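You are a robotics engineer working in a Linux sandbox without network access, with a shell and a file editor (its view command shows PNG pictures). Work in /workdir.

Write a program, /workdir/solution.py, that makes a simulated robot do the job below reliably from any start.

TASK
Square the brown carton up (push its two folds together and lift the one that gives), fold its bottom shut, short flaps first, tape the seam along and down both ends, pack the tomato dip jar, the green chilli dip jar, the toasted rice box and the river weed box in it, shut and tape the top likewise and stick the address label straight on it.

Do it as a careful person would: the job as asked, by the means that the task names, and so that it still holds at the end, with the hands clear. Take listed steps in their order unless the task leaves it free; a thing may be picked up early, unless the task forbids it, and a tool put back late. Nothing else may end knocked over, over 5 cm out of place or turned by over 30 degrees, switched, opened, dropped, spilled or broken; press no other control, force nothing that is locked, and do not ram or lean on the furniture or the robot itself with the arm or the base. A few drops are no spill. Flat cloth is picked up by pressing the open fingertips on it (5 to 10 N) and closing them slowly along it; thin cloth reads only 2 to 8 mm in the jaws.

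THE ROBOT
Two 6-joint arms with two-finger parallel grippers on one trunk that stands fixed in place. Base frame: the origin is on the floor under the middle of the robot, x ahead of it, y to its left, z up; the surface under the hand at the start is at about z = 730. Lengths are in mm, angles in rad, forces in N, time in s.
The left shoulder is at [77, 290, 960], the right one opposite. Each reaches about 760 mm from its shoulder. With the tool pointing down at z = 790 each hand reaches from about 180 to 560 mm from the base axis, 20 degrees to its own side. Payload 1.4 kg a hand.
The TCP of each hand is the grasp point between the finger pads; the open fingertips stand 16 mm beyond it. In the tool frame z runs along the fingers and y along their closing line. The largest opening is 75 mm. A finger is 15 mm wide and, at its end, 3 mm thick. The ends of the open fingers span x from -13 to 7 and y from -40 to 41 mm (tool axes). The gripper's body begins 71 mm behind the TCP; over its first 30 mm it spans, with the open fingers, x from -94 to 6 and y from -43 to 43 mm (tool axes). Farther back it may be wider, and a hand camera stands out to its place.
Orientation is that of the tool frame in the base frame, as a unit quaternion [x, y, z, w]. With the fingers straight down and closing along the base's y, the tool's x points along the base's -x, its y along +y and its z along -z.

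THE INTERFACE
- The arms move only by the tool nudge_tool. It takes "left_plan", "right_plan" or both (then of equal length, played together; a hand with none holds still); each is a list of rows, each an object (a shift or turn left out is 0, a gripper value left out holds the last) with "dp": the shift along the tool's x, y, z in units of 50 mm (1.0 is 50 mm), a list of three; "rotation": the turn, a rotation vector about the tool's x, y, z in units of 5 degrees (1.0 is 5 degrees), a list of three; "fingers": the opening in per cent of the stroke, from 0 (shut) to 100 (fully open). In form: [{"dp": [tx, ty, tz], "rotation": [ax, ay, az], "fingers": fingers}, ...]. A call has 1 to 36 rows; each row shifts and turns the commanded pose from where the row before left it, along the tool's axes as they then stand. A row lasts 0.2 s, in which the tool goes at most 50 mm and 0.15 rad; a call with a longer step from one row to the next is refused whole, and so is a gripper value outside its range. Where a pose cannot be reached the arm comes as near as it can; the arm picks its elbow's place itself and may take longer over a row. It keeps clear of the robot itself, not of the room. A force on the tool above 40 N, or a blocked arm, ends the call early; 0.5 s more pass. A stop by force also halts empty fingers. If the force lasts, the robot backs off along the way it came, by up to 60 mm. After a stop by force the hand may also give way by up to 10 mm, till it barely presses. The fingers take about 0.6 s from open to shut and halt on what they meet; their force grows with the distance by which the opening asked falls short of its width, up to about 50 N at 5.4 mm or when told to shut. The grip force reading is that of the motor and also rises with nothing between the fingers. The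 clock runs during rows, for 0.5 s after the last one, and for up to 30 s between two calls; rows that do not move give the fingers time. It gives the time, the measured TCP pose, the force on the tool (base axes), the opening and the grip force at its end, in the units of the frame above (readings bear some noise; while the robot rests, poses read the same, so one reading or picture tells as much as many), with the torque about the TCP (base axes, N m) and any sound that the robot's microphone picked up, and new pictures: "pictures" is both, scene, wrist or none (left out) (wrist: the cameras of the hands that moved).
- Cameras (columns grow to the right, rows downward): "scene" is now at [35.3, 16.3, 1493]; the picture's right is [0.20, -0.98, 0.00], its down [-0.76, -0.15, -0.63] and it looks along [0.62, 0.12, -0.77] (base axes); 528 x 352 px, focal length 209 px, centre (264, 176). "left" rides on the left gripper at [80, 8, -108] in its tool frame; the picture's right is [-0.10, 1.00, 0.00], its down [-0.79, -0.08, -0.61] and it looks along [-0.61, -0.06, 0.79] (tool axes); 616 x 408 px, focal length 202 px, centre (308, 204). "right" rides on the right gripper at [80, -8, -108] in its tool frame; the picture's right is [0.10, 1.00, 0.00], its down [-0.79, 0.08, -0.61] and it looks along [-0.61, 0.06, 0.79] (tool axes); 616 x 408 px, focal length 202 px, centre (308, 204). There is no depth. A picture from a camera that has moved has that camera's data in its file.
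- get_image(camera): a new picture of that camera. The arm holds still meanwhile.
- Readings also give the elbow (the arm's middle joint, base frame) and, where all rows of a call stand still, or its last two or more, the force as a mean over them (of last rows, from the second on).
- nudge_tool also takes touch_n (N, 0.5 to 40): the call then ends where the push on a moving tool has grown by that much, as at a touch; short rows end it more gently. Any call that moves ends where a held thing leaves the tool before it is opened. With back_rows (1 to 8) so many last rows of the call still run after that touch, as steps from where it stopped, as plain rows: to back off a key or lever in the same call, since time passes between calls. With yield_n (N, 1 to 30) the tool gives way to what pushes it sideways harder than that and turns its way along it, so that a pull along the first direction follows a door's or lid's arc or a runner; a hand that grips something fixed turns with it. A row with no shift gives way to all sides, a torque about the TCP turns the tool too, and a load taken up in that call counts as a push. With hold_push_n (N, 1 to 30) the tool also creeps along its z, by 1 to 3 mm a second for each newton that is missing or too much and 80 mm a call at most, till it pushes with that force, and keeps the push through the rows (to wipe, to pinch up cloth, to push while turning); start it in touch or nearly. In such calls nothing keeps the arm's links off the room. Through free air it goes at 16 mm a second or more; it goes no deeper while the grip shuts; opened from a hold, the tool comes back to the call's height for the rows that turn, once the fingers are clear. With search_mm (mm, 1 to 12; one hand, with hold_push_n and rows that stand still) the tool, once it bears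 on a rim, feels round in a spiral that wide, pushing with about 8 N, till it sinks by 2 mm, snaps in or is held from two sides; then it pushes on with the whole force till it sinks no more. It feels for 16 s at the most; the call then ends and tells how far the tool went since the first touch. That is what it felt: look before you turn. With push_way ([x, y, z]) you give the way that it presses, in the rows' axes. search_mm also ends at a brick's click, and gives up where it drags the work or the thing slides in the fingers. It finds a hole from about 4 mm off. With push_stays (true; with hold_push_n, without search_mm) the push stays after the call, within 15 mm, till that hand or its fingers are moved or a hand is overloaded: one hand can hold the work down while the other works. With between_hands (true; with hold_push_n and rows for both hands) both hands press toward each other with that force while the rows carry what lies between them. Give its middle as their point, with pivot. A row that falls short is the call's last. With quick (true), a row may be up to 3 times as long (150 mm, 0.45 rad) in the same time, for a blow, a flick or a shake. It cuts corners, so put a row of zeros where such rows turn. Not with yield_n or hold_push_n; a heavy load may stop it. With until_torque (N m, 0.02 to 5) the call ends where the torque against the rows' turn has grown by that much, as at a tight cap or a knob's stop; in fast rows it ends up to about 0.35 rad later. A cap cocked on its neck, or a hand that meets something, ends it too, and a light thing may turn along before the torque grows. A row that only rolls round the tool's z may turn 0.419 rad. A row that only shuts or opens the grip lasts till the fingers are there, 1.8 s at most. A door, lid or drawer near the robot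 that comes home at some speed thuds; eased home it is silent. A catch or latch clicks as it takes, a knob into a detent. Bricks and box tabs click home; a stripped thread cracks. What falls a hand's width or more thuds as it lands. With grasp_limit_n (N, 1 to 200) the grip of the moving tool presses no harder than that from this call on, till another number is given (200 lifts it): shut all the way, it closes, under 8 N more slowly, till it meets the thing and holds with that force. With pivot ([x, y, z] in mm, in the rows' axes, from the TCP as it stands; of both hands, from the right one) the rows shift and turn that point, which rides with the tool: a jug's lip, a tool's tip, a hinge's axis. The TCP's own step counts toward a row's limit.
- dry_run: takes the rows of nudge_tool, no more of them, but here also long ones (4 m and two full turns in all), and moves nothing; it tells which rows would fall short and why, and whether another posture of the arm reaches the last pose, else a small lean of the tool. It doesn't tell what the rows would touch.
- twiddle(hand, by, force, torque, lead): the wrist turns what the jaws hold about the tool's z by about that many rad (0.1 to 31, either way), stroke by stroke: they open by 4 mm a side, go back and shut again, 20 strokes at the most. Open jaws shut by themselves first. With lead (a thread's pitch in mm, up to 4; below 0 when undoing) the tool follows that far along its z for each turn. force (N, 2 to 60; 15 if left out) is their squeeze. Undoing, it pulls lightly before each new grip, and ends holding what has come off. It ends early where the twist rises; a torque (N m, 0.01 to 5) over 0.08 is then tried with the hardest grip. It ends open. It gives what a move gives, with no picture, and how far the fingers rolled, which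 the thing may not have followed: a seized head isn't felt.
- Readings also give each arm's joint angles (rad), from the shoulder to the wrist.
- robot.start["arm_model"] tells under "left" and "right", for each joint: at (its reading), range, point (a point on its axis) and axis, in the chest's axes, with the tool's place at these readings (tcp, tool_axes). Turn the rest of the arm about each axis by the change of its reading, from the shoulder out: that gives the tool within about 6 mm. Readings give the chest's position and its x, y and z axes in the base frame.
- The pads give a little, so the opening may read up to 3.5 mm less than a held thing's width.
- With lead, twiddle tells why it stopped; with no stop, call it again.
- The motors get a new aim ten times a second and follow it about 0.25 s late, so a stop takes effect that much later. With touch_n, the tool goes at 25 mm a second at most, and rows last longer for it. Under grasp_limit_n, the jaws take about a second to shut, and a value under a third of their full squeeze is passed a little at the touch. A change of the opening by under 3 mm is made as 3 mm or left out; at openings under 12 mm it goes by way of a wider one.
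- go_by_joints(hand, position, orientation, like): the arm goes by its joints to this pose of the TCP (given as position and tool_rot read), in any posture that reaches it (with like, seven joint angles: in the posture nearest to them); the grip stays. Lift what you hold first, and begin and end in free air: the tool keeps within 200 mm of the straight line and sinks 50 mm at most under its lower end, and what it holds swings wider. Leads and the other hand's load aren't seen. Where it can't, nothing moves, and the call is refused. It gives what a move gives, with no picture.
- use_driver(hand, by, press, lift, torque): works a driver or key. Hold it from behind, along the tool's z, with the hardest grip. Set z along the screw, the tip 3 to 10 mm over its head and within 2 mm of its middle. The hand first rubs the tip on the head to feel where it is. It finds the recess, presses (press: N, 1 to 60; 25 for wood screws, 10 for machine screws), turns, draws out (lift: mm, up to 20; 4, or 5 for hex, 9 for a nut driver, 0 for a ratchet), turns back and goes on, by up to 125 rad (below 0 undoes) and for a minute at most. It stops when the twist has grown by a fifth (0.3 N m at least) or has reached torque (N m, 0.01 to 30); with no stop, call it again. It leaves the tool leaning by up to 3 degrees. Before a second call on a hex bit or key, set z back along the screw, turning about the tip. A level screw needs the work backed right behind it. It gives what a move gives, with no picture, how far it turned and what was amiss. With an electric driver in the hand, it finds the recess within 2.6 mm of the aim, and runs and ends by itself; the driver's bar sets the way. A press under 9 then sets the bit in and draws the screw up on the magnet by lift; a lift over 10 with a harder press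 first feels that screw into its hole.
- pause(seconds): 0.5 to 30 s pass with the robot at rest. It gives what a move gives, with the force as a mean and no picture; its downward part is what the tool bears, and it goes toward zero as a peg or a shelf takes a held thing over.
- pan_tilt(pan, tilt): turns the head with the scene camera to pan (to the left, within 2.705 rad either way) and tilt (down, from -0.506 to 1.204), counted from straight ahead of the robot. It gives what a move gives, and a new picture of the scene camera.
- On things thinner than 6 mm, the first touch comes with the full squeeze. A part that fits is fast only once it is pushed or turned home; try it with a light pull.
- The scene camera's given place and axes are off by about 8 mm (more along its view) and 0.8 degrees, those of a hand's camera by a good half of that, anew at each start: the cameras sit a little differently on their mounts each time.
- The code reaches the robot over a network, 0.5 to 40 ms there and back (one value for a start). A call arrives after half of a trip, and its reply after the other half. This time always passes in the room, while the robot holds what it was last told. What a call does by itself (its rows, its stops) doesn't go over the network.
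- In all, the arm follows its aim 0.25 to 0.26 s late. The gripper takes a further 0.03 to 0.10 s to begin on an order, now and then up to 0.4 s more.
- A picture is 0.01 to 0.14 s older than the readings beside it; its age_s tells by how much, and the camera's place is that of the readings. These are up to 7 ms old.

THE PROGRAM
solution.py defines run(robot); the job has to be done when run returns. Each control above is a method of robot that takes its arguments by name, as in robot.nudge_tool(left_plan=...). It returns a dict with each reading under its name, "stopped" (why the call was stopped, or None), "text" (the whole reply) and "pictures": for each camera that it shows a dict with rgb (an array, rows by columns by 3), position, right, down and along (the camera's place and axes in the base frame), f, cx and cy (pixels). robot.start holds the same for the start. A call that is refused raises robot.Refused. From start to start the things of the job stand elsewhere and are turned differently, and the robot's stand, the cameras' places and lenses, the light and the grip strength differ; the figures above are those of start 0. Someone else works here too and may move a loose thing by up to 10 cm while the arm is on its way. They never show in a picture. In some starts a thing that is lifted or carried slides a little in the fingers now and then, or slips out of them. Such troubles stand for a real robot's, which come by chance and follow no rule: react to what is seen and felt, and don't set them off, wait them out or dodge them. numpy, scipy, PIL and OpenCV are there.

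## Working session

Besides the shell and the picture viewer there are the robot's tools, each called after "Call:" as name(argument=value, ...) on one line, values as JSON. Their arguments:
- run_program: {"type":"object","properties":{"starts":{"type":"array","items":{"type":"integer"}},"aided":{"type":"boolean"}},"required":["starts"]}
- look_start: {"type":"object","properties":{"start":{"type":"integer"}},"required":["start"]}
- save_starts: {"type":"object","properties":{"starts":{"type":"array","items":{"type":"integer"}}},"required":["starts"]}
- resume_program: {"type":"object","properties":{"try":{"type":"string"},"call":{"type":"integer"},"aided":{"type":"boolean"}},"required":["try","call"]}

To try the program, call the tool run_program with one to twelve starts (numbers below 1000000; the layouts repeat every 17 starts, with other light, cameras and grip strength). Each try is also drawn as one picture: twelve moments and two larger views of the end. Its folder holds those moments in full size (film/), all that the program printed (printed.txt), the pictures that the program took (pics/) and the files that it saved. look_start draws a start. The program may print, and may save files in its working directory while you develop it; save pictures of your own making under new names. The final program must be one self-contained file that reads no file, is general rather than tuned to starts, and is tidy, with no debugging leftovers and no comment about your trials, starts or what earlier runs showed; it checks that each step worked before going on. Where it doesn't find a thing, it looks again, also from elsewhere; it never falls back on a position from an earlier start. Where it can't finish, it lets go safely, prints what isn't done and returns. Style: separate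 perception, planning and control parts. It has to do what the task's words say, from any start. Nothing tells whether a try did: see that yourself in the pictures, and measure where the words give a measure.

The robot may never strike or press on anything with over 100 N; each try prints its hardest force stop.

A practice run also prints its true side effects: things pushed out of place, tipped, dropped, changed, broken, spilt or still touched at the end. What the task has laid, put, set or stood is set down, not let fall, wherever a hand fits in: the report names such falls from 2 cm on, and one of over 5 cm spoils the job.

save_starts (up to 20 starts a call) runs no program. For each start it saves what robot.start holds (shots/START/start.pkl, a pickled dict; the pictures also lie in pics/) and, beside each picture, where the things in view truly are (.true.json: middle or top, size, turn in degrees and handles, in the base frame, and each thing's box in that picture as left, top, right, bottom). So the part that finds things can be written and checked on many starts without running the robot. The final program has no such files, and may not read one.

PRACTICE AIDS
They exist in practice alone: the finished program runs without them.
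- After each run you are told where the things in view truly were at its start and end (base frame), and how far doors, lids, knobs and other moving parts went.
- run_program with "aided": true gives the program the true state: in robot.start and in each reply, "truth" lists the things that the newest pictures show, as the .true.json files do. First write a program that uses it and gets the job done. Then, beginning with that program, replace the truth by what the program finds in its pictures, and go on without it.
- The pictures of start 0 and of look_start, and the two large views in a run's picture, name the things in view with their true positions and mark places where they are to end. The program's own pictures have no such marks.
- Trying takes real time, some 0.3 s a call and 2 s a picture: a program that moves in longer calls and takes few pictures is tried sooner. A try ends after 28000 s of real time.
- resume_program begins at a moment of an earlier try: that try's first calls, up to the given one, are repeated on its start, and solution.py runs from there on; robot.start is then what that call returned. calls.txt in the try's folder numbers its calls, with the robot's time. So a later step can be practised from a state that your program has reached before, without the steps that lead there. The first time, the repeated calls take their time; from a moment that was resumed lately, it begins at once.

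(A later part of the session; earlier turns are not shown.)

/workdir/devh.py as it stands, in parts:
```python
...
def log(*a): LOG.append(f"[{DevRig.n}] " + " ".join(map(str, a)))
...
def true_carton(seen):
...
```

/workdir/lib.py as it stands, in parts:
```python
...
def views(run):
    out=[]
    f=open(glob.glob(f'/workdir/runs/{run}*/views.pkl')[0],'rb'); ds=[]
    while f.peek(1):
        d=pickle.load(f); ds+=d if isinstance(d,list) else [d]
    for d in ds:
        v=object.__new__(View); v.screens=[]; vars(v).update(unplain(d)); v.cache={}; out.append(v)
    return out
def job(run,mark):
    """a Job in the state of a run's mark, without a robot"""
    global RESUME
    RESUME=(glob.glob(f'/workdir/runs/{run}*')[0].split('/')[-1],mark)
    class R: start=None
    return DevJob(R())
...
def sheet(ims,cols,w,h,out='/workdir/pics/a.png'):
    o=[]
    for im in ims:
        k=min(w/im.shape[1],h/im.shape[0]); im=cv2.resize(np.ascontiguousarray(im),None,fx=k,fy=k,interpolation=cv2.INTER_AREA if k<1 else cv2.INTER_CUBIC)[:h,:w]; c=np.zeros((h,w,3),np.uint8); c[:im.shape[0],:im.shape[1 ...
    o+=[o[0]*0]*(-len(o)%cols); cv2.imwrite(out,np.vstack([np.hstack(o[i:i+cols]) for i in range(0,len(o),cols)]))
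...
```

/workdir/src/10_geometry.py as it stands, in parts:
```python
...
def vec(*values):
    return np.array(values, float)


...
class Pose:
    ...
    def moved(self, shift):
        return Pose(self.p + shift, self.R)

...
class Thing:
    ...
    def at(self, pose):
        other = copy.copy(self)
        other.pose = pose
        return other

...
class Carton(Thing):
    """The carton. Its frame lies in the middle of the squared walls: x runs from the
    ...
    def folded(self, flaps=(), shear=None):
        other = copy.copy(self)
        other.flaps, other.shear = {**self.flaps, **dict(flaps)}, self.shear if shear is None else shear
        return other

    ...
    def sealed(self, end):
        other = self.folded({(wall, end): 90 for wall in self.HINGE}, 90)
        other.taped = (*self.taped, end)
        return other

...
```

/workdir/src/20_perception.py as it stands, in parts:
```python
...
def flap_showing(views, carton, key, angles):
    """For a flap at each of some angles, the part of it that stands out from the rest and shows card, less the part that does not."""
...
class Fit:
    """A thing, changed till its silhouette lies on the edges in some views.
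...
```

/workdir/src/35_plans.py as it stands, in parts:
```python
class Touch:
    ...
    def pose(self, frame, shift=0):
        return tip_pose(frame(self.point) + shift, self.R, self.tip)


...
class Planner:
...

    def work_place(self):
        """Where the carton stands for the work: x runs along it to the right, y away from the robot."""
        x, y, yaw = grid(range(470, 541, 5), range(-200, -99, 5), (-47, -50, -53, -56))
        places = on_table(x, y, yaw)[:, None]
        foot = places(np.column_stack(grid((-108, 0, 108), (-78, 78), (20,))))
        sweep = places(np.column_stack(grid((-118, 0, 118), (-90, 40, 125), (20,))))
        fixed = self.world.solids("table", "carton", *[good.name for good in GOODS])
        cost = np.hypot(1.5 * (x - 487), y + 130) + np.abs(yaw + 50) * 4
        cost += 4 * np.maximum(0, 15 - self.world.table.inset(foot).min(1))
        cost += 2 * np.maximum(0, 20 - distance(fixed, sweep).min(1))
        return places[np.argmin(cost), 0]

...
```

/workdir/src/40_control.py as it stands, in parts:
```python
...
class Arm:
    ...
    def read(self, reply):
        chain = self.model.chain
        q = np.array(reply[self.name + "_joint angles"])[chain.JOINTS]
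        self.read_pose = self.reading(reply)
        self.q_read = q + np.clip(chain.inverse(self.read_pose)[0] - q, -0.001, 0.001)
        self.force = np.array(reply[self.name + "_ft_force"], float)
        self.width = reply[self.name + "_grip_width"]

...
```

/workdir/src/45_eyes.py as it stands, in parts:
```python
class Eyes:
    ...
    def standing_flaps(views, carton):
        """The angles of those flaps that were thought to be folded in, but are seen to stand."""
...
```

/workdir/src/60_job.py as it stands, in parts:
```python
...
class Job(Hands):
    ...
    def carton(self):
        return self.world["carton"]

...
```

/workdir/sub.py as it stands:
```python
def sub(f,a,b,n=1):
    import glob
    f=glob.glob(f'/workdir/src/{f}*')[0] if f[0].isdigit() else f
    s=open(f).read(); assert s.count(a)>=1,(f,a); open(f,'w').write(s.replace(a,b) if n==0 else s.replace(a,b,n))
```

View /workdir/pics/a.png

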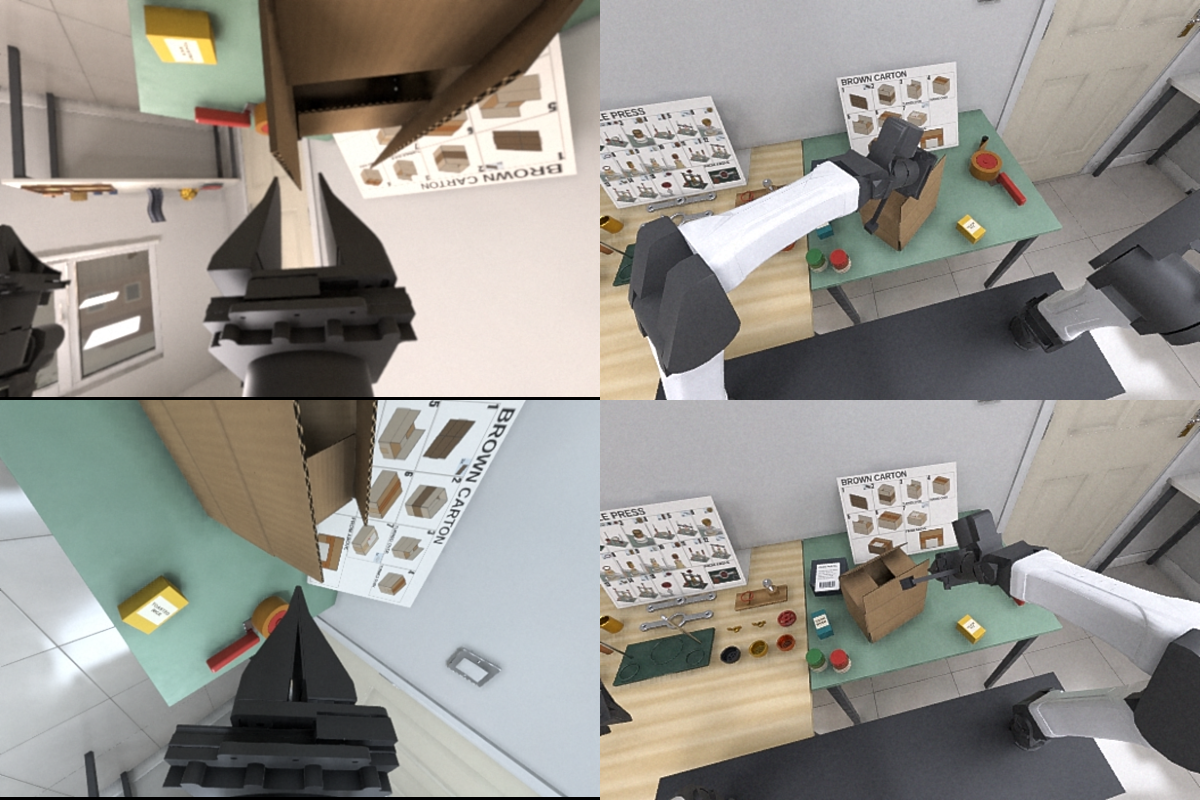

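```bash
cd /workdir && for s in "21 400 422" "26 380 397" "31 350 368" "25 270 357"; do set -- $s; echo "--- $1"; awk -F'[][]' -v a=$2 -v b=$3 '$2>=a && $2<=b' runs/119_start$1/log.txt | grep -E "plan crease|plan right|find|p\[|!!" | sed -E 's/Y\[[^]]*\] //g' | cut -c1-210; done
```

```text
--- 21
[400] find ['right'] carton [ 494. -153.  856.] yaw -53 sh 91 Rb=86 Bb=33 Lb=84 | moved [ 10. -11.   1.] | TRUE carton [ 494. -150.  854.] yaw -53 sh 91 Rb=84 Bb=33 Lb=86
[400] plan crease 0.0s Touch([30.  75.  -1.8] z[ 51. -34. -79.] x[-67. -73. -12.])
[403] find ['right'] carton [ 493. -154.  856.] yaw -52 sh 90 Rb=86 Rt=-3 Bb=33 Lb=84 | moved [-1. -0. -0.] | TRUE carton [ 494. -150.  854.] yaw -53 sh 91 Rb=84 Bb=33 Lb=86
[408]      R [ 539. -157.  967.] lag[ 1.  1. -0.] p[-0. -0. -3.] F[0. 0. 3.] w0.0
[409]      R [ 519. -171.  939.] lag[ 6.  3. 10.] p[-0. -0. -6.] F[1. 1. 3.] w0.0
[410]      R [ 511. -175.  909.] lag[ 3. -1. 18.] p[-0. -0. -8.] F[ 2. -1.  3.] w0.0
[411]      R [ 511. -176.  906.] lag[-1. -2. -4.] p[-0. -0. -8.] F[-1.  2. 10.] w0.0
[414] find ['right'] carton [ 491. -152.  856.] yaw -53 sh 90 Ft=3 Rb=90 Rt=-3 Bb=48 Lb=85 | moved [-2.  2. -0.] | TRUE carton [ 494. -149.  854.] yaw -53 sh 90 Rb=87 Bb=49 Lb=87
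[414] plan crease 0.1s Touch([-30.   75.   -1.8] z[ 24.  67. -70.] x[-97.  15. -18.])
[418] find ['right'] carton [ 490. -151.  856.] yaw -53 sh 90 Fb=-3 Ft=3 Rb=90 Rt=3 Bb=50 Lb=81 | moved [-1.  1.  0.] | TRUE carton [ 494. -149.  854.] yaw -53 sh 90 Rb=87 Bb=49 Lb=87
[421]      R [ 434. -237.  950.] lag[ 7. 13. 29.] p[-0. -0. -8.] F[ 2. -2.  1.] w0.0
[422]      R [ 461. -215.  937.] lag[12. 16. 34.] p[-0. -0. -8.] F[-1.  1. -0.] w0.0
[422] !! fold1 Trouble('the fingers came off the front flap') fold_flaps:2941 crease_flap:2981
--- 26
[380] find ['right'] carton [ 501. -106.  854.] yaw -61 sh 87 Ft=5 Rb=91 Bb=42 Lb=84 Lt=3 | moved [ 2.  2. -0.] | TRUE carton [ 506. -104.  854.] yaw -61 sh 87 Rb=89 Bb=43 Lb=84
[382]      R [ 541. -126.  959.] lag[ 2. -1. -1.] p[-0. -0. -3.] F[2. 1. 3.] w0.0
[383]      R [ 522. -135.  923.] lag[ 8.  1. 19.] p[-0. -0. -6.] F[-0. -2.  2.] w0.0
[384]      R [ 518. -137.  905.] lag[ 3. -2. 17.] p[-0. -0. -8.] F[2. 1. 5.] w0.0
[385]      R [ 520. -138.  906.] lag[-1. -2. -6.] p[-0. -0. -8.] F[ 0.  1. 11.] w0.0
[388] find ['right'] carton [ 502. -107.  855.] yaw -61 sh 88 Ft=5 Rb=97 Bb=49 Bt=-3 Lb=79 | moved [ 1. -1.  1.] | TRUE carton [ 506. -104.  854.] yaw -61 sh 87 Rb=89 Bb=50 Lb=85
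[388] plan crease 0.1s Touch([-30.   75.   -1.8] z[ 34.  58. -74.] x[-93.  32. -18.])
[391] find ['right'] carton [ 504. -104.  855.] yaw -61 sh 87 Ft=3 Rb=96 Rt=4 Bb=51 Bt=-6 Lb=77 | moved [2. 3. 1.] | TRUE carton [ 506. -104.  854.] yaw -61 sh 87 Rb=89 Bb=50 Lb=85
[396]      R [ 433. -182.  946.] lag[15. 14. 34.] p[-0. -0. -8.] F[ 1. -0. -0.] w0.0
[397]      R [ 462. -166.  929.] lag[20. 17. 40.] p[-0. -0. -8.] F[-1. -0.  0.] w0.0
[397] !! fold1 Trouble('the fingers came off the front flap') fold_flaps:2941 crease_flap:2981
--- 31
[353]      R [ 526. -161.  967.] lag[ 1.  1. -1.] p[-0. -0. -3.] F[0. 0. 4.] w0.0
[354]      R [ 504. -175.  939.] lag[ 6.  3. 11.] p[-0. -0. -6.] F[2. 1. 5.] w0.0
[355]      R [ 496. -178.  909.] lag[ 4.  0. 18.] p[-0. -0. -8.] F[2. 1. 4.] w0.0
[356]      R [ 497. -180.  906.] lag[-1. -1. -4.] p[-0. -0. -8.] F[-0.  1.  9.] w0.0
[359] find ['right'] carton [ 476. -147.  855.] yaw -56 sh 88 Rb=92 Rt=-3 Bb=48 Lb=86 | moved [-3.  5. -1.] | TRUE carton [ 477. -148.  854.] yaw -56 sh 88 Rb=89 Bb=48 Lb=85
[359] plan crease 0.1s Touch([-30.   75.   -1.8] z[ 34.  63. -70.] x[-93.  35. -13.])
[363] find ['right'] carton [ 476. -148.  855.] yaw -56 sh 88 Fb=-3 Rb=91 Bb=49 Lb=77 Lt=-3 | moved [ 0. -1.  0.] | TRUE carton [ 477. -148.  854.] yaw -56 sh 88 Rb=89 Bb=48 Lb=85
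[367]      R [ 409. -229.  948.] lag[13. 12. 31.] p[-0. -0. -8.] F[-0.  2.  1.] w0.0
[368]      R [ 438. -209.  934.] lag[17. 14. 36.] p[-0. -0. -8.] F[-2.  1. -0.] w0.0
[368] !! fold1 Trouble('the fingers came off the front flap') fold_flaps:2941 crease_flap:2981
--- 25
[271]      R [421. -57. 978.] lag[-1. -1. -4.] p[-0. -0. -6.] F[ 0.  2. 10.] w0.0
[272]      R [444. -88. 967.] lag[-1. -1. -3.] p[-0. -0. -6.] F[-0.  1.  8.] w0.0
[273]      R [ 462. -112.  931.] lag[-2.  1.  5.] p[-0. -0. -6.] F[2. 0. 6.] w0.0
[274]      R [ 463. -116.  891.] lag[ 3. -2.  6.] p[-0. -0. -6.] F[0. 1. 3.] w0.0
[277] find ['right'] carton [ 484. -134.  855.] yaw -50 sh 87 Bb=-7 Lb=48 | moved [-3. -3.  1.] | TRUE carton [ 485. -136.  854.] yaw -50 sh 87 Bb=-5 Lb=51
[277] plan crease 0.0s Touch([-0.  75.  -1.8] z[ 30.   5. -95.] x[-61.  78. -15.])
[281] find ['right'] carton [ 484. -135.  856.] yaw -50 sh 87 Bb=-6 Lb=47 | moved [ 0. -0.  1.] | TRUE carton [ 485. -136.  854.] yaw -50 sh 87 Bb=-5 Lb=51
[286]      R [ 543. -217.  977.] lag[12. -1. -3.] p[-0. -0. -6.] F[-1.  1.  7.] w0.0
[287]      R [ 520. -186.  964.] lag[11. -2.  1.] p[-0. -0. -6.] F[1. 1. 8.] w0.0
[288]      R [ 489. -171.  909.] lag[25.  6. 28.] p[-0. -0. -6.] F[2. 0. 3.] w0.0
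[288] !! fold1 Trouble('the fingers came off the right flap') fold_flaps:2939 fold_short_flaps:2946 crease_flap:2981
[301] find ['left'] carton [ 472. -148.  855.] yaw -54 sh 92 Ft=4 Rb=-10 Bb=-5 Lb=48 | moved [ 2.  2. -1.] | TRUE carton [ 473. -152.  854.] yaw -54 sh 92 Rb=42 Bb=-5 Lb=51
[315] find ['left'] carton [ 485. -134.  854.] yaw -50 sh 88 Ft=3 Rb=-12 Bb=-6 Lb=48 | moved [ 0. -4.  1.] | TRUE carton [ 487. -136.  854.] yaw -50 sh 88 Rb=42 Bb=-5 Lb=50
[315] plan crease 0.1s Touch([-0.  75.  -1.8] z[ 33. -16. -93.] x[-34.  90. -27.])
[319] find ['right'] carton [ 486. -137.  855.] yaw -50 sh 88 Rb=-16 Bb=-5 Lb=48 | moved [ 1. -3.  1.] | TRUE carton [ 487. -136.  854.] yaw -50 sh 88 Rb=42 Bb=-5 Lb=50
[325] find ['right'] carton [ 484. -135.  855.] yaw -50 sh 88 Ft=3 Rb=-21 Bb=-6 Lb=53 | moved [-3.  2. -0.] | TRUE carton [ 487. -136.  854.] yaw -50 sh 88 Rb=42 Bb=-5 Lb=50
[332] !! fold1 Trouble('the grip missed the flap') fold_flaps:2939 fold_short_flaps:2946 crease_flap:2974 right_flap:3033 take_flap:3028 grip_card:2608
[340] plan crease 0.1s Touch([-0.  75.  -1.8] z[ 29.  15. -95.] x[ 19. -98. -10.])
[343] find ['right'] carton [ 484. -135.  856.] yaw -50 sh 88 Ft=3 Rb=-25 Bb=-5 Lb=52 | moved [ 2. -0.  0.] | TRUE carton [ 487. -136.  854.] yaw -50 sh 88 Rb=42 Bb=-5 Lb=50
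[349] find ['right'] carton [ 484. -134.  855.] yaw -50 sh 88 Ft=3 Rb=-31 Bb=-6 Lb=53 | moved [-0.  1. -1.] | TRUE carton [ 487. -136.  854.] yaw -50 sh 88 Rb=42 Bb=-5 Lb=50
[357] !! fold1 Trouble('the grip missed the flap') fold_flaps:2939 fold_short_flaps:2946 crease_flap:2974 right_flap:3033 take_flap:3028 grip_card:2608
```

```bash
cd /workdir && cat src/45_eyes.py src/70_run.py
```

```text
class Eyes:
    """Takes pictures and keeps the world up to date with them."""
    HEAD = ((-0.25, 0.95), (0.3, 0.85), (-0.8, 1.0))

    def __init__(self, rig, world):
        self.rig, self.world = rig, world

    def screened(self, views, name):
        for view in views:
            view.screens = self.world.solids("table", "surroundings", "label feeder", name)
        return views

    def allowed(self, name):
        """A test for places at which a thing of that name may be."""
        others = self.world.solids("table", "surroundings", "carton", name)
        return lambda point: self.world.table.in_use(point) and (
            name == "address label" or distance(others, vec(*point[:2], TABLE + 20)) > 0)

    def search(self, view, thing):
        fit = search(self.screened([view], thing.name)[0], thing, self.allowed(thing.name))
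        return fit and fit.thing

    def fit(self, views, thing, spread=leeway(10, 6), reach=20):
        """The thing near where it is thought to be, or None."""
        fit = Fit(self.screened(views, thing.name), thing, spread, reach)
        return fit if fit.quality > 0.6 and fit.count > 10 else None

    def find(self, thing, *arms, spread=leeway(10, 6)):
        """A thing as some hands' cameras and the scene camera show it now, or None."""
        views = [self.rig.look(arm.name) for arm in arms]
        fit = self.fit(views, thing, spread) if views and not isinstance(thing, Carton) else None
        if fit is None or fit.count < 25:
            views.append(self.rig.look("scene"))
            fit = self.fit(views, thing, spread)
        if fit is None and isinstance(thing, Carton):
            fit = self.fit(views, thing, leeway(30, 6), 50)
            fit = fit and self.fit(views, fit.thing, spread)
        for view in views[::-1] * (fit is None):
            guess = self.search(view, thing)
            fit = guess and self.fit(views, guess, spread)
            if fit:
                break
        if fit and isinstance(thing, Carton) and (standing := self.standing_flaps(views, fit.thing)):
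            fit = self.fit(views, fit.thing.folded(standing), spread) or fit
        return fit and self.world.put(fit.thing)

    @staticmethod
    def standing_flaps(views, carton):
        """The angles of those flaps that were thought to be folded in, but are seen to stand."""
        angles, standing = range(-60, 21, 5), {}
        for key, angle in carton.flaps.items():
            if angle > 30 and key[1] not in carton.taped:
                thought, *others = flap_showing(views, carton, key, [angle, *angles])
                if max(others) > max(thought, 0) + 0.25:
                    standing[key] = angles[np.argmax(others)]
        return standing

    def refresh(self):
        """Note which of the loose things that the scene camera sees have been moved."""
        view = self.rig.look("scene")
        for name in ("tape gun", *[good.name for good in GOODS]):
            if name in self.world.things and not self.fit([view], self.world[name], leeway(3, 3), 8):
                self.world.put(self.search(view, self.world[name]) or self.world[name])

    def find_among(self, guesses):
        """The carton in that one of some states, the likeliest first, which the scene camera bears out best. Or None."""
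        view, found = self.screened([self.rig.look("scene")], "carton")[0], []
        for rank, guess in enumerate(guesses):
            fits = [self.fit([view], start, Carton.LOOSE) for start in (guess, self.search(view, guess)) if start]
            found += [(fit.quality - 0.02 * rank, fit.thing) for fit in fits if fit]
        return self.world.put(best_of(found, "see the carton")[0]) if found else None

    def check_grip(self, arm):
        """See how a thing has slid in the fingers. Tells whether it was seen there."""
        thing, hold = arm.holds
        if arm.lost_hold:
            raise Trouble(f"the {thing.name} slipped out of the fingers")
        arm.held = None
        views = [self.rig.look(arm.name), self.rig.look("scene")]
        expected = Gripped(thing, hold.pose, arm.pose)
        fit = self.fit(views, expected, thing.SLIP, 14)
        arm.take(thing.at((fit.thing if fit else expected).pose), hold)
        return fit is not None

    def taped_share(self, camera, end, side):
        """The part of an end's seam (side 0), or of its tail on the right (-1) or the left (1) wall, that shows tape.

        Tape is less blue than the card beside it, in any light."""
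        view = self.rig.look(camera)
        fit = self.fit([view], self.world["carton"], leeway(4, 2), 10)
        seam = (fit.thing if fit else self.world["carton"]).seam(end)
        x, y, z = grid([side * Carton.HALF[0]], (-12, 12), range(-12, -37, -8)) if side else grid(range(-90, 91, 10), (-12, 12), [0])
        track, beside = seam(np.column_stack([x, y, z])), seam(np.column_stack([x, 4 * y, z]))
        seen, warmth = view.sees(track) & view.sees(beside), -np.diff(view.chroma())[..., 0]
        if seen.mean() < 0.5:
            raise Trouble("the tape could not be seen")
        track, beside = (view.sample(warmth, view.project(points[seen])[0]) for points in (track, beside))
        return np.mean(track - np.median(beside) > 0.17)

    def find_table(self):
        """Find the table and what can be seen on it. Returns the picture."""
        for pan, tilt in self.HEAD:
            self.rig.call("pan_tilt", pan=pan, tilt=tilt)
            view = self.rig.look("scene")
            try:
                self.world.set_table(Table(view))
            except Trouble:
                continue
            for kind in (Carton(), Gun(), Label(), *GOODS):
                self.discover(view, kind)
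            return view
        raise Trouble("the table was not found")

    def discover(self, view, kind):
        thing = self.search(view, kind)
        if isinstance(thing, Carton):
            thing = right_way_round(view, thing)
            thing.turns = range(-45, 46, 9)
        if isinstance(thing, Label):
            thing = thing.at(thing.pose * Pose(R=rz(180 * (thing.pose.R[:, 1] @ self.world.table.pose.R[:, 0] < 0))))
            self.world.put(thing.feeder())
        return thing and self.world.put(thing)

    def calibrate(self, first, views):
        """Calibrate with the things that stayed put from a first scene picture to now. False if the carton did not."""
        last, things = self.rig.look("scene"), []
        for name in ("carton", "tape gun", "address label", *[good.name for good in GOODS]):
            fits = [name in self.world.things and self.fit([view], self.world[name]) for view in (first, last)]
            if all(fits) and np.all(np.less(fits[0].thing.pose.gap(fits[1].thing.pose), (4, 0.1))):
                things.append(self.world[name])
            elif name == "carton":
                return False
        views, before = [first, *views], first.pose
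        first.screens = []
        if len(self.rig.calibration.fit(views, things[:1], 18)) < 0.6 * len(views):
            return False
        for thing in things[1:]:
            thing.pose = Pose(first.at_height(first.project(thing.pose.p, before)[0], thing.pose.p[2]), thing.pose.R)
        for doubt in (5, 2):
            self.rig.calibration.fit(views, things, doubt)
        if "address label" in self.world.things:
            self.world.put(self.world["address label"].feeder())
        for arm in self.rig.arms.values():
            arm.q_goal = arm.model.true_joints(arm.q_command)
        return True

    # ---------------------------------------------------------------- the whole

    def steps(self):
        """What is to be done, in its order: the words for it, a method, and what that takes."""
        return [("find the things", self.survey),
                ("square the carton up", self.square_up),
                ("stand it bottom up", self.set_up, "bottom"),
                ("fold its bottom", self.fold_flaps, "bottom"),
                ("tape its bottom", self.tape, "bottom"),
                ("turn it over", self.set_up, "top"),
                *[(f"pack the {good.name}", self.pack, good.name) for good in GOODS],
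                ("fold its top", self.fold_flaps, "top"),
                ("tape its top", self.tape, "top"),
                ("lay the label on it", self.stick_label),
                ("press the label on", self.smooth_label)]

    def persist(self, words, method, *details):
        """Do a step, if need be in several attempts. Tells whether it is done."""
        for self.attempt in range(self.ATTEMPTS):
            try:
                method(*details)
                return True
            except Exception as trouble:
                print(f"Trouble with the step '{words}': {trouble}")
                self.recover()
        return False

    def recover(self):
        """Stop pushing, get both hands free and out of the way, and look at the table anew."""
        for remedy in (self.ease, self.free_hands, self.free_hands, self.look_anew):
            try:
                remedy()
            except Exception as trouble:
                print(f"Trouble in getting clear: {trouble}")

    def ease(self):
        self.move_all({arm: Go(arm.pose, push=0 * Z) for arm in (self.left, self.right)}, speed=80)

    def free_hands(self):
        """Put back what the hands have taken up, but for a label that is still to be laid, and park them."""
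        arms = (self.right, self.left)
        for arm in arms:
            thing = arm.holds and arm.holds[0]
            if thing and (arm.lost_hold or thing.name in self.world.things):
                self.rig.grip(arm, 24)
                arm.holds = arm.held = None
                arm.unload()
                self.world.things.setdefault(thing.name, thing.at(self.origins.get(thing.name)))
        for arm in arms:
            self.move(arm, self.plan.retreat(arm), speed=70)
        for arm in sorted(arms, key=lambda arm: arm.holds is not None):
            if arm.holds and arm.holds[0].name in self.origins:
                self.set_down(arm, self.origins[arm.holds[0].name])
            self.park(arm)

    def look_anew(self):
        if self.place is not None:
            self.eyes.refresh()
            if not self.eyes.find_among(self.carton.variants()):
                self.locate(self.carton, spread=Carton.LOOSE)

    def do(self):
        """Do the job. Returns the words for the steps that are not done."""
        steps = self.steps()
        while steps and self.persist(*steps[0]):
            steps.pop(0)
        ending = [("put the tape gun back", self.return_gun), ("take the hands away", self.free_hands)]
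        return [step[0] for step in steps] + [step[0] for step in ending if not self.persist(*step)]


def run(robot):
    undone = Job(Rig(robot)).do()
    print("Not done: " + "; ".join(undone) + "." if undone else "The carton is packed, taped and labelled.")
```

```bash
cd /workdir && sed -n '/^class Sighting/,$p' src/20_perception.py | head -215; sed -n 1,139p src/25_finding.py | grep -n "^def \|^class "
```

```text
class Sighting:
    """The outer silhouette of some convex bodies in one view, and the edges found near it."""

    def __init__(self, view, pose, bodies, paints, reach):
        self.view, self.pose = view, pose
        self.trace(bodies)
        self.pixels, depth = view.project(self.points, pose)
        self.scale = view.f / np.maximum(depth, 25)
        self.shifts, self.found = np.zeros(len(depth)), np.zeros(len(depth), bool)
        self.good = self.found
        if len(depth):
            self.seek(paints, np.clip(reach * np.median(self.scale), 2, 45))

    def trace(self, bodies):
        """Set points along the silhouette; each is a blend of two of the bodies' vertices."""
        vertices = np.vstack(bodies)
        pixels, depth = self.view.project(vertices, self.pose)
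        ends, owners = [], []
        for k, first in enumerate(np.cumsum([0] + [len(body) for body in bodies[:-1]])):
            hull = first + cv2.convexHull(np.float32(pixels[first:first + len(bodies[k])]), returnPoints=False)[:, 0]
            ends += zip(hull, np.roll(hull, -1))
            owners += [k] * len(hull)
        (a, b), owners = np.array(ends).T, np.array(owners)
        length = norm(pixels[b] - pixels[a]) + 1e-9
        normals = (pixels[b] - pixels[a])[:, ::-1] * (1, -1) / length[:, None]
        step = 2.5 if self.view.name == "scene" else 5.0
        counts = np.minimum(length / step + 0.75, 60).astype(int) * (np.minimum(depth[a], depth[b]) > 8)
        edge = np.repeat(np.arange(len(a)), counts)
        part = (np.arange(len(edge)) - np.repeat(np.cumsum(counts) - counts, counts) + 0.5) / counts[edge]
        blend = np.eye(len(vertices))[a[edge]] * (1 - part[:, None]) + np.eye(len(vertices))[b[edge]] * part[:, None]
        points = blend @ vertices
        outside = self.view.project(points, self.pose)[0] + 2.5 * normals[edge]
        beyond = outside @ normals.T - (pixels[a] * normals).sum(1)
        covered = (np.maximum.reduceat(beyond, np.unique(owners, return_index=True)[1], 1) < 1).any(1)
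        keep = ~covered & self.view.sees(points)
        self.blend, self.points, self.normals = blend[keep], points[keep], normals[edge][keep]

    def seek(self, paints, reach):
        """Find across the silhouette where the paint ends, then the exact place of that edge."""
        offsets = np.arange(-round(reach) - 2, round(reach) + 2.1, 0.5)
        line = self.pixels[:, None] + offsets[:, None] * self.normals[:, None]
        profile = self.view.sample(self.view.likeness(*paints), line)
        steps = np.nan_to_num(profile[:, :-8] + profile[:, 2:-6] - profile[:, 6:-2] - profile[:, 8:]) / 2
        best = np.argmax(steps - 0.2 * np.abs(offsets[4:-4]) / reach, 1)
        rows, window = np.arange(len(best))[:, None], best[:, None] + np.arange(9)
        colours = np.stack([self.view.sample(channel, line[rows, window], 0)
                            for channel in np.moveaxis(self.view.colours(), -1, 0)], -1)
        contrast = colours[:, :1] - colours[:, -1:]
        cover = ((colours - colours[:, -1:]) * contrast).sum(-1) / ((contrast ** 2).sum(-1) + 1e-3)
        self.shifts = offsets[best] + 0.5 * (np.clip(cover, -0.2, 1.2).sum(1) - 0.5)
        self.found = steps[rows[:, 0], best] > 0.4

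    def gradients(self, pose, points):
        """How each point's picture moves outward as the point moves in the room."""
        local = pose.local(points)
        depth = np.maximum(local[:, 2:], 8)
        along = -(self.normals * local[:, :2]).sum(1, keepdims=True) / depth
        return np.hstack([self.normals, along]) * self.view.f / depth @ pose.R.T

    def by_camera(self, pose, points):
        """The same for the camera's shift and turn, both in base axes."""
        gradients = self.gradients(pose, points)
        return np.hstack([-gradients, -cross(points - pose.p, gradients)])


def leeway(shift, turn, lift=0.2, tilt=0.1):
    """How far a thing's pose may be off: in mm and degrees, along the table and off it."""
    return vec(shift, shift, lift, *np.radians([tilt, tilt, turn]))


class Fit:
    """A thing, changed till its silhouette lies on the edges in some views.

    The spread tells how far each of its values may be off, and the reach how far (mm)
    edges are sought at first. Each view's camera may give a little, too."""
    VIEW_SPREAD = leeway(1.0, 0.2, 1.0, 0.2)

    def __init__(self, views, thing, spread, reach, view_spread=VIEW_SPREAD):
        count = len(spread)
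        prior = np.diag(1 / np.concatenate([spread, *[view_spread] * len(views)]) ** 2)
        x = np.zeros(len(prior))
        for reach in [*np.geomspace(reach, 4, 2 + int(3 * np.log(reach / 4))), 4]:
            bodies = thing.changed(x[:count]).bodies()
            motions = derivative(lambda change: np.vstack(thing.changed(change).bodies()), x[:count])
            self.sightings, J = [], []
            for i, view in enumerate(views):
                own = slice(count + 6 * i, count + 6 * i + 6)
                sighting = Sighting(view, twisted(view.pose, x[own]), bodies, thing.paints, reach)
                rows = np.zeros((len(sighting.points), len(x)))
                rows[:, :count] = (sighting.blend @ motions * sighting.gradients(
                    sighting.pose, sighting.points)).sum(-1).T
                rows[:, own] = sighting.by_camera(sighting.pose, sighting.points)
                self.sightings.append(sighting)
                J.append(rows)
            x, errors, self.information = self.solve(x, np.vstack(J), prior, reach)
        self.change, self.cameras = x[:count], x[count:].reshape(-1, 6)
        self.thing = thing.changed(self.change)
        for sighting, own in zip(self.sightings, np.split(errors, np.cumsum([len(rows) for rows in J]))):
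            sighting.good = sighting.found & (np.abs(own) < 1 + 1.2 * sighting.scale)
        self.count = sum(sighting.good.sum() for sighting in self.sightings)
        self.quality = self.count / (len(errors) + 3)

    def solve(self, x, J, prior, reach):
        shifts, found, scale = (np.concatenate([getattr(sighting, name) for sighting in self.sightings])
                                for name in ("shifts", "found", "scale"))
        width = 0.4 + scale * reach / 6
        step = np.zeros(len(x))
        for loose in (4, 2, 1, 1):
            weights = found / (1 + ((J @ step - shifts) / (loose * width)) ** 2) ** 1.5 / (2 * width ** 2)
            information = J.T @ (J * weights[:, None]) + prior
            step = np.linalg.solve(information, J.T @ (weights * shifts) - prior @ x)
        return x + step, J @ step - shifts, information

    def doubt(self):
        """How far each value may still be off."""
        return np.sqrt(np.diag(np.linalg.inv(self.information)))[:len(self.change)]


def shut_fingertip(view, guess):
    """The pixel of the shut fingers' tip, or None."""
    left, top = guess.astype(int) - (22, 22)
    patch = view.rgb[top:top + 56, left:left + 45].astype(np.float32).max(2)
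    finger = np.percentile(patch[-6:], 15)
    ground = np.median(patch[:12])
    if ground < finger + 50 or np.percentile(patch[:8], 2) < (ground + finger) / 2:
        return None
    cover = np.clip((ground - patch) / (ground - finger), 0, 1)
    labels = cv2.connectedComponents((cover > 0.5).astype(np.uint8))[1]
    blob = labels == labels[-1, np.argmax(cv2.blur(cover, (9, 1))[-1])]
    row = np.argmax(blob.any(1))
    if not 6 < row < 42 or blob[row + 8].sum() > 16:
        return None
    columns = np.nonzero(blob[row + 1:row + 7])[1]
    column = int(round(columns.mean()))
    return vec(left + columns.mean() + 0.5, top + row + 2 - cover[row - 2:row + 2, column].sum())


class Calibration:
    """Fits both arms' errors and all cameras' mounts to views of things on the table."""
    SCENE_SPREAD = leeway(6, 0.8, 14, 0.8)
    SEEN_TIP = vec(5.0, 0, 16)
    HOME = vec(0, 0.45, 1.45, 1.25, 1.57, 0)
    PARTS = {"left": slice(0, 15), "right": slice(15, 30), "scene": slice(30, 36)}

    def __init__(self, models):
        self.models, self.scene = models, np.zeros(6)

    def camera(self, view, values=None):
        if view.name == "scene":
            values = self.scene if values is None else values
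            return view.given * Pose(values[:3], exp_rot(values[3:]))
        model = self.models[view.name]
        return model.camera(view.q, model.calibration if values is None else values)

    def place(self, view):
        """Give a view its calibrated pose; a hand in its own picture moves with it."""
        pose = self.camera(view)
        if view.name != "scene":
            view.blockers[:, :3] = (pose * view.pose.inverse())(view.blockers[:, :3])
        view.pose = pose

    def fit(self, views, things, doubt):
        """Calibrate cameras that may be off by doubt (mm) and put the things right.

        Returns the views that were of use."""
        matches = []
        for view in views:
            fits = [Fit([view], thing, leeway(min(doubt, 4), 1), 2.5 * doubt + 4, leeway(doubt, doubt / 4, doubt, doubt / 4))
                    for thing in things]
            found = [(k, fit.sightings[0], fit.thing.pose.local(fit.sightings[0].points))
                     for k, fit in enumerate(fits) if fit.count > 12 and fit.quality > 0.6]
            matches += [(view, found)] * bool(found)
        tips = {hand: [shut_fingertip(view, view.project(self.SEEN_TIP, model.given_mount)[0])
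                       for view in views if view.name == hand and view.opening < 1]
                for hand, model in self.models.items()}
        x = np.concatenate([*[model.calibration for model in self.models.values()], self.scene])
        for _ in range(4):
            step = self.step(x, [thing.pose for thing in things], matches, tips)
            x -= step[:36]
            for thing, (dx, dy, turn) in zip(things, step[36:].reshape(-1, 3)):
                thing.pose = twisted(thing.pose, -vec(dx, dy, 0, 0, 0, turn))
        for hand, model in self.models.items():
            model.calibration = x[self.PARTS[hand]].copy()
        self.scene = x[self.PARTS["scene"]].copy()
        for view in views:
            self.place(view)
        return [view for view, _ in matches]

    def step(self, x, poses, matches, tips):
        spread = np.concatenate([ArmModel.SPREAD, ArmModel.SPREAD, self.SCENE_SPREAD])
        H = np.diag(1 / np.concatenate([spread, [100, 100, 0.5] * len(poses)]) ** 2)
        g = np.concatenate([x / spread ** 2, np.zeros(3 * len(poses))])
        for view, found in matches:
            part, rows = self.PARTS[view.name], []
            pose = self.camera(view, x[part])
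            by_values = derivative(lambda values: twist(pose, self.camera(view, values)), x[part]).T
            for k, sighting, local in found:
                points = poses[k](local)
                errors = ((view.project(points, pose)[0] - sighting.pixels) * sighting.normals).sum(1) - sighting.shifts
                gradients, by_camera = sighting.gradients(pose, points), sighting.by_camera(pose, points)
                J = np.zeros((len(points), len(g)))
                J[:, part] = by_camera @ by_values
                J[:, 36 + 3 * k:39 + 3 * k] = np.column_stack([gradients[:, :2], cross(points - poses[k].p, gradients)[:, 2]])
                rows.append((np.column_stack([by_camera * Fit.VIEW_SPREAD, errors, J])
                             / (0.7 + sighting.scale[:, None]))[sighting.good])
            noise, errors, J = np.split(np.vstack(rows), [6, 7], 1)
            both = np.hstack([errors, J])
            both = both.T @ (both - noise @ np.linalg.solve(noise.T @ noise + np.eye(6), noise.T @ both))
            both /= 1 + max(0, both[0, 0] / len(errors) - 0.3)
            H += both[1:, 1:]
            g += both[1:, 0]
        for hand, model in self.models.items():
            part = self.PARTS[hand]
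            found = [tip for tip in tips[hand] if tip is not None]
            view = next((view for view, _ in matches if view.name == hand), None)
7:class Table:
57:def silhouette(view, bodies):
65:def patches(view, paint, gap):
74:def search(view, thing, allowed):
101:def right_way_round(view, carton):
112:class World:
```

```bash
cd /workdir && sed -n '/^def flap_showing/,/^class Sighting/p' src/*.py | head -40; sed -n 57,139p src/25_finding.py
```

```text
def flap_showing(views, carton, key, angles):
    """For a flap at each of some angles, the part of it that stands out from the rest and shows card, less the part that does not."""
    x, y = grid(np.linspace(-0.45, 0.45, 9) * carton.wall(key[0])[1], range(8, 75, 9))
    frames = carton.flap(*key, np.asarray(angles, float))
    points, total = frames[:, None](np.column_stack([x, y, 0 * x])), 0
    rest = [Solid(carton.pose * panel.pose, 2 * panel.half + 3) for other, panel in carton.panels().items() if other != key]
    for view in views:
        free = view.sees(points) & ~np.any([panel.hides(view.pose.p, 3 * points - 2 * view.pose.p) for panel in rest], 0)
        card = 2 * view.sample(view.likeness(*carton.paints), view.project(points)[0], 0.5) - 1
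        total += (free * card).mean(1) * np.abs((frames.R[:, :, 2] * unit(frames.p - view.pose.p)).sum(1))
    return total


def derivative(function, values, h=1e-4):
    """The derivatives of an array function, one for each value along the first axis."""
    at = function(values)
    return np.array([(function(values + h * e) - at) / h for e in np.eye(len(values))]).reshape(-1, *at.shape)


class Sighting:
def silhouette(view, bodies):
    mask = np.zeros(view.rgb.shape[:2], np.uint8)
    for body in bodies:
        hull = cv2.convexHull(np.int32(np.clip(16 * (view.project(body)[0] - 0.5), -1e6, 1e6)))
        cv2.fillConvexPoly(mask, hull, 1, shift=4)
    return mask > 0


def patches(view, paint, gap):
    """The convex outlines of a paint's patches; parts that are under gap pixels apart count as one."""
    painted = cv2.morphologyEx(np.uint8(view.likeness(paint) > 0.5), cv2.MORPH_OPEN, np.ones((2, 2)), anchor=(0, 0))
    labels = cv2.connectedComponents(cv2.dilate(painted, np.ones((gap, gap))))[1]
    return [cv2.convexHull(cv2.findNonZero(np.uint8(labels[window] == k) & painted[window])
                           + (window[1].start, window[0].start))
            for k, window in enumerate(find_objects(labels), 1)]


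def search(view, thing, allowed):
    """Seek a thing anywhere on the table, resting as it did. Returns the best fit, or None."""
    bodies = thing.bodies()
    anchor = (np.vstack(bodies) if isinstance(thing, Carton) else bodies[0]).mean(0)
    area = cv2.contourArea(cv2.convexHull(np.float32(np.vstack(bodies)[:, :2])))
    labels, places, guesses = np.zeros(view.rgb.shape[:2], np.int32), [], []
    for outline in patches(view, thing.paints[0], 1 + int(thing.PRINT * view.f / (view.pose.p[2] - anchor[2] + 60))):
        moments = cv2.moments(outline)
        if moments["m00"] > 10:
            place = view.at_height(vec(moments["m10"], moments["m01"]) / moments["m00"] + 0.5, anchor[2])
            if 0.12 < moments["m00"] * (norm(place - view.pose.p) / view.f) ** 2 / area < 8 and allowed(place):
                places.append(place)
                cv2.fillConvexPoly(labels, outline, len(places))
    sizes = np.bincount(labels.ravel())
    for place in places:
        for turn in thing.turns:
            mask = silhouette(view, [(body - anchor) @ rz(turn).T + place for body in bodies])
            touched = np.unique(labels[mask])
            overlap = (mask & (labels > 0)).sum() / (mask.sum() + sizes[touched[touched > 0]].sum() + 1)
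            guesses.append((overlap, thing.pose.turned(rz(turn), anchor).moved(place - anchor)))
    guesses.sort(key=lambda guess: -guess[0])
    fits = [Fit([view], thing.at(pose), leeway(15, 12), 30 if area > 2e4 else 14)
            for overlap, pose in guesses[:4] if overlap > max(0.15, 0.7 * guesses[0][0])]
    fits = [fit for fit in fits if fit.quality > 0.45 and fit.count > 7 and allowed(fit.thing.pose.p)]
    return max(fits, key=lambda fit: fit.quality, default=None)


def right_way_round(view, carton):
    """The flat carton, turned so that the slits between its flaps lie where they are seen."""
    def darkness(guess):
        x, y = np.meshgrid(np.arange(33, 58, 2.0), [-110, -95, -80, -65, 65, 80, 95, 110])
        points = guess.pose(np.stack([x, y, 0 * x + 10 - Carton.HALF[2]], -1))
        level = view.sample(view.colours()[..., 0], view.project(points)[0])
        return np.nanmedian(1 - level.min(1) / level.max(1))
    other = carton.at(carton.pose.turned(rz(180), carton.pose((Carton.WIDTH / 2, 0, 0))))
    return max((carton, other), key=darkness)


class World:
    """What is known of the room: the table, the things by their names, and the goods on the carton's floor."""
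    TOP = Thing("table", [block((100, 1600), (-1200, 1200), (-200, 0))])

    def __init__(self):
        self.table, self.things, self.packed = None, {"table": self.TOP}, []

    def __getitem__(self, name):
        return self.things[name]

    def put(self, thing):
        self.things[thing.name] = thing
        return thing

    def pack(self, good):
        del self.things[good.name]
        self.packed.append(good.at(self["carton"].floor().inverse() * good.pose))

    def set_table(self, table):
        self.table = table
        self.put(Thing("surroundings", table.solids()).at(Pose()))

    def solids(self, *without):
        return [solid for name, thing in self.things.items() if name not in without for solid in thing.solids()]

    def goods(self):
        """The goods that are still on the table."""
        return [self.things[good.name] for good in GOODS if good.name in self.things]
```

```bash
cd /workdir && cat > /tmp/s.py <<'E'
from lib import *
V=views('119_start25')
S=[v for v in V if 295<=v.n<=326]
print([(v.n,v.name) for v in S])
def crop(v):
    im=v.rgb[...,::-1]
    return im[60:240,170:440] if v.name=='scene' else im
sheet([crop(v) for v in S if v.n>=314],3,420,280)
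E
python - < /tmp/s.py
```

```text
[(296, 'scene'), (297, 'scene'), (298, 'scene'), (300, 'left'), (301, 'scene'), (314, 'left'), (315, 'scene'), (318, 'right'), (319, 'scene'), (324, 'right'), (325, 'scene')]
```

View /workdir/pics/a.png

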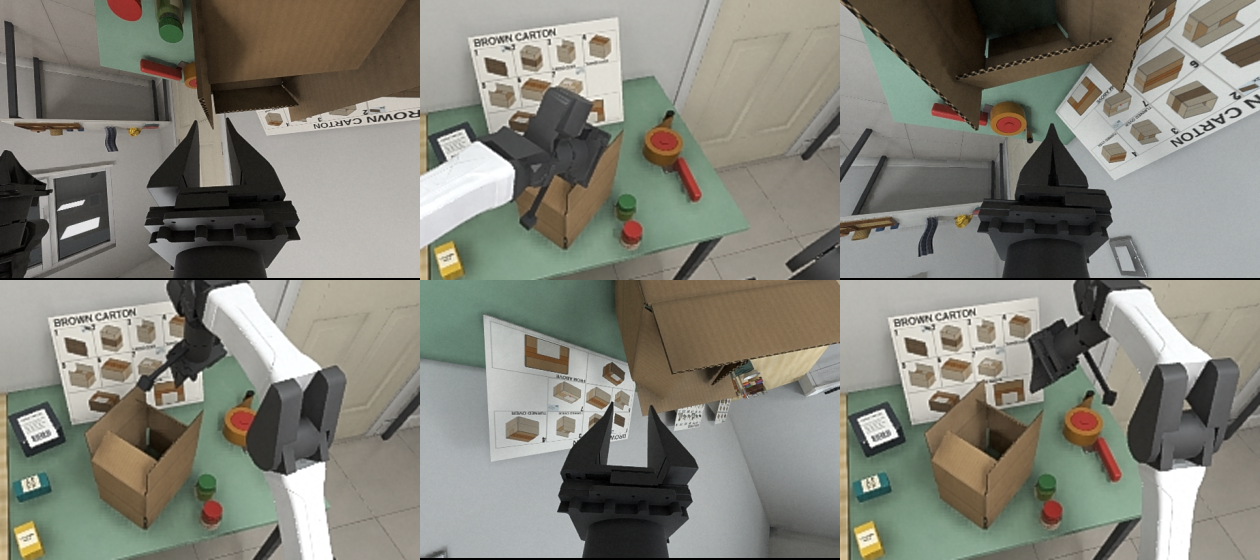

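```bash
cd /workdir && cat > /tmp/e.py <<'E'
from sub import sub
sub('45','''        if fit and isinstance(thing, Carton) and (standing := self.standing_flaps(views, fit.thing)):
            fit = self.fit(views, fit.thing.folded(standing), spread) or fit
''','''        if fit and isinstance(thing, Carton) and (better := misjudged_flaps(views, fit.thing)):
            fit = self.fit(views, fit.thing.folded(better), spread) or fit
''')
s=open('src/45_eyes.py').read()
a=s.index('    @staticmethod\n    def standing_flaps'); b=s.index('    def refresh')
open('src/45_eyes.py','w').write(s[:a]+s[b:])
sub('20','''def derivative(function''','''def misjudged_flaps(views, carton):
    """Better angles for those flaps that do not show where they are thought to be."""
    angles, better = np.arange(-60.0, 91, 5), {}
    for key, angle in carton.flaps.items():
        if key[1] not in carton.taped:
            thought, *others = flap_showing(views, carton, key, [angle, *angles])
            best = np.argmax(others - np.abs(angles - angle) / 1000)
            if others[best] > thought + 0.25 and abs(angles[best] - angle) > 12 and max(others[best], -thought) > 0.2:
                better[key] = angles[best]
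    return better


def derivative(function''')
E
python /tmp/e.py; cat > /tmp/s.py <<'E'
from lib import *
import re, multiprocessing as mp
def work(s):
    run=f'119_start{s}'; V=views(run); j=job(run,'up1'); out=[]
    L=open(f'runs/{run}/log.txt').read()
    marks={m:int(n) for n,m in re.findall(r'\[(\d+)\] == (\w+)',L)}
    for a,b in zip(V,V[1:]):
        if not(a.name!='scene' and b.name=='scene' and b.n==a.n+1 and b.n>marks['up1'] and b.truth): continue
        if marks.get('fold1',9999)<b.n<marks.get('weed',0) or b.n>marks.get('fold2',9999) or ('weed' not in marks and b.n>marks.get('fold1',9999)): continue
        T=true_carton({t['name']:t for t in b.truth})
        if T is None: continue
        end='bottom' if b.n<=marks.get('fold1',9999) else 'top'
        if end=='top': T=T.sealed('bottom')
        for v in (a,b): v.screens=[]
        f=Fit([a,b],T.at(T.pose.moved(vec(-3,-2,0))),Carton.LOOSE,20)
        c=f.thing; m=misjudged_flaps([a,b],c)
        out.append(('false',s,b.n,m,{k:round(T.flaps[k]) for k in m}) if m else ('ok',))
        for wall in Carton.HINGE:
            k=(wall,end); t=T.flaps[k]
            if t>60 or -5>t: continue
            wrong=0 if t>25 else 48
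            c2=Fit([a,b],c.folded({k:wrong}),Carton.LOOSE,20).thing
            m=misjudged_flaps([a,b],c2)
            if m: c2=Fit([a,b],c2.folded(m),Carton.LOOSE,20).thing
            out.append(('rec' if abs(c2.flaps[k]-t)<12 else 'miss',s,b.n,a.name,wall,round(t),round(c2.flaps[k])))
    return out
t=time.time()
with mp.get_context('fork').Pool(4) as p: R=sum(p.map(work,[18,20,21,25,26,29,31]),[])
from collections import Counter
print(Counter(r[0] for r in R),time.time()-t)
for r in R:
    if r[0]=='false': print(r)
print(Counter((r[3],r[4],r[5]>25,r[0]) for r in R if r[0] in('miss','rec')).most_common())
E
sed -i 's/^def work/def work/' /tmp/s.py; cp /tmp/s.py /workdir/t_flaps.py; nproc; timeout 550 python t_flaps.py
```

```text
2
Counter({'miss': 242, 'rec': 187, 'ok': 150}) 85.54569149017334
[(('right', 'front', False, 'miss'), 73), (('right', 'left', True, 'miss'), 44), (('right', 'back', False, 'miss'), 39), (('right', 'back', True, 'rec'), 37), (('right', 'front', False, 'rec'), 29), (('right', 'back', False, 'rec'), 23), (('right', 'right', False, 'miss'), 21), (('left', 'front', False, 'miss'), 20), (('right', 'front', True, 'rec'), 18), (('right', 'right', False, 'rec'), 14), (('right', 'right', True, 'miss'), 13), (('right', 'left', True, 'rec'), 12), (('left', 'right', True, 'rec'), 12), (('left', 'back', True, 'miss'), 12), (('right', 'right', True, 'rec'), 11), (('right', 'left', False, 'rec'), 9), (('left', 'back', False, 'rec'), 7), (('left', 'left', True, 'rec'), 6), (('left', 'front', False, 'rec'), 6), (('left', 'left', True, 'miss'), 6), (('right', 'back', True, 'miss'), 5), (('right', 'left', False, 'miss'), 4), (('right', 'front', True, 'miss'), 3), (('left', 'back', True, 'rec'), 2), (('left', 'back', False, 'miss'), 2), (('left', 'front', True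, 'rec'), 1)]
```

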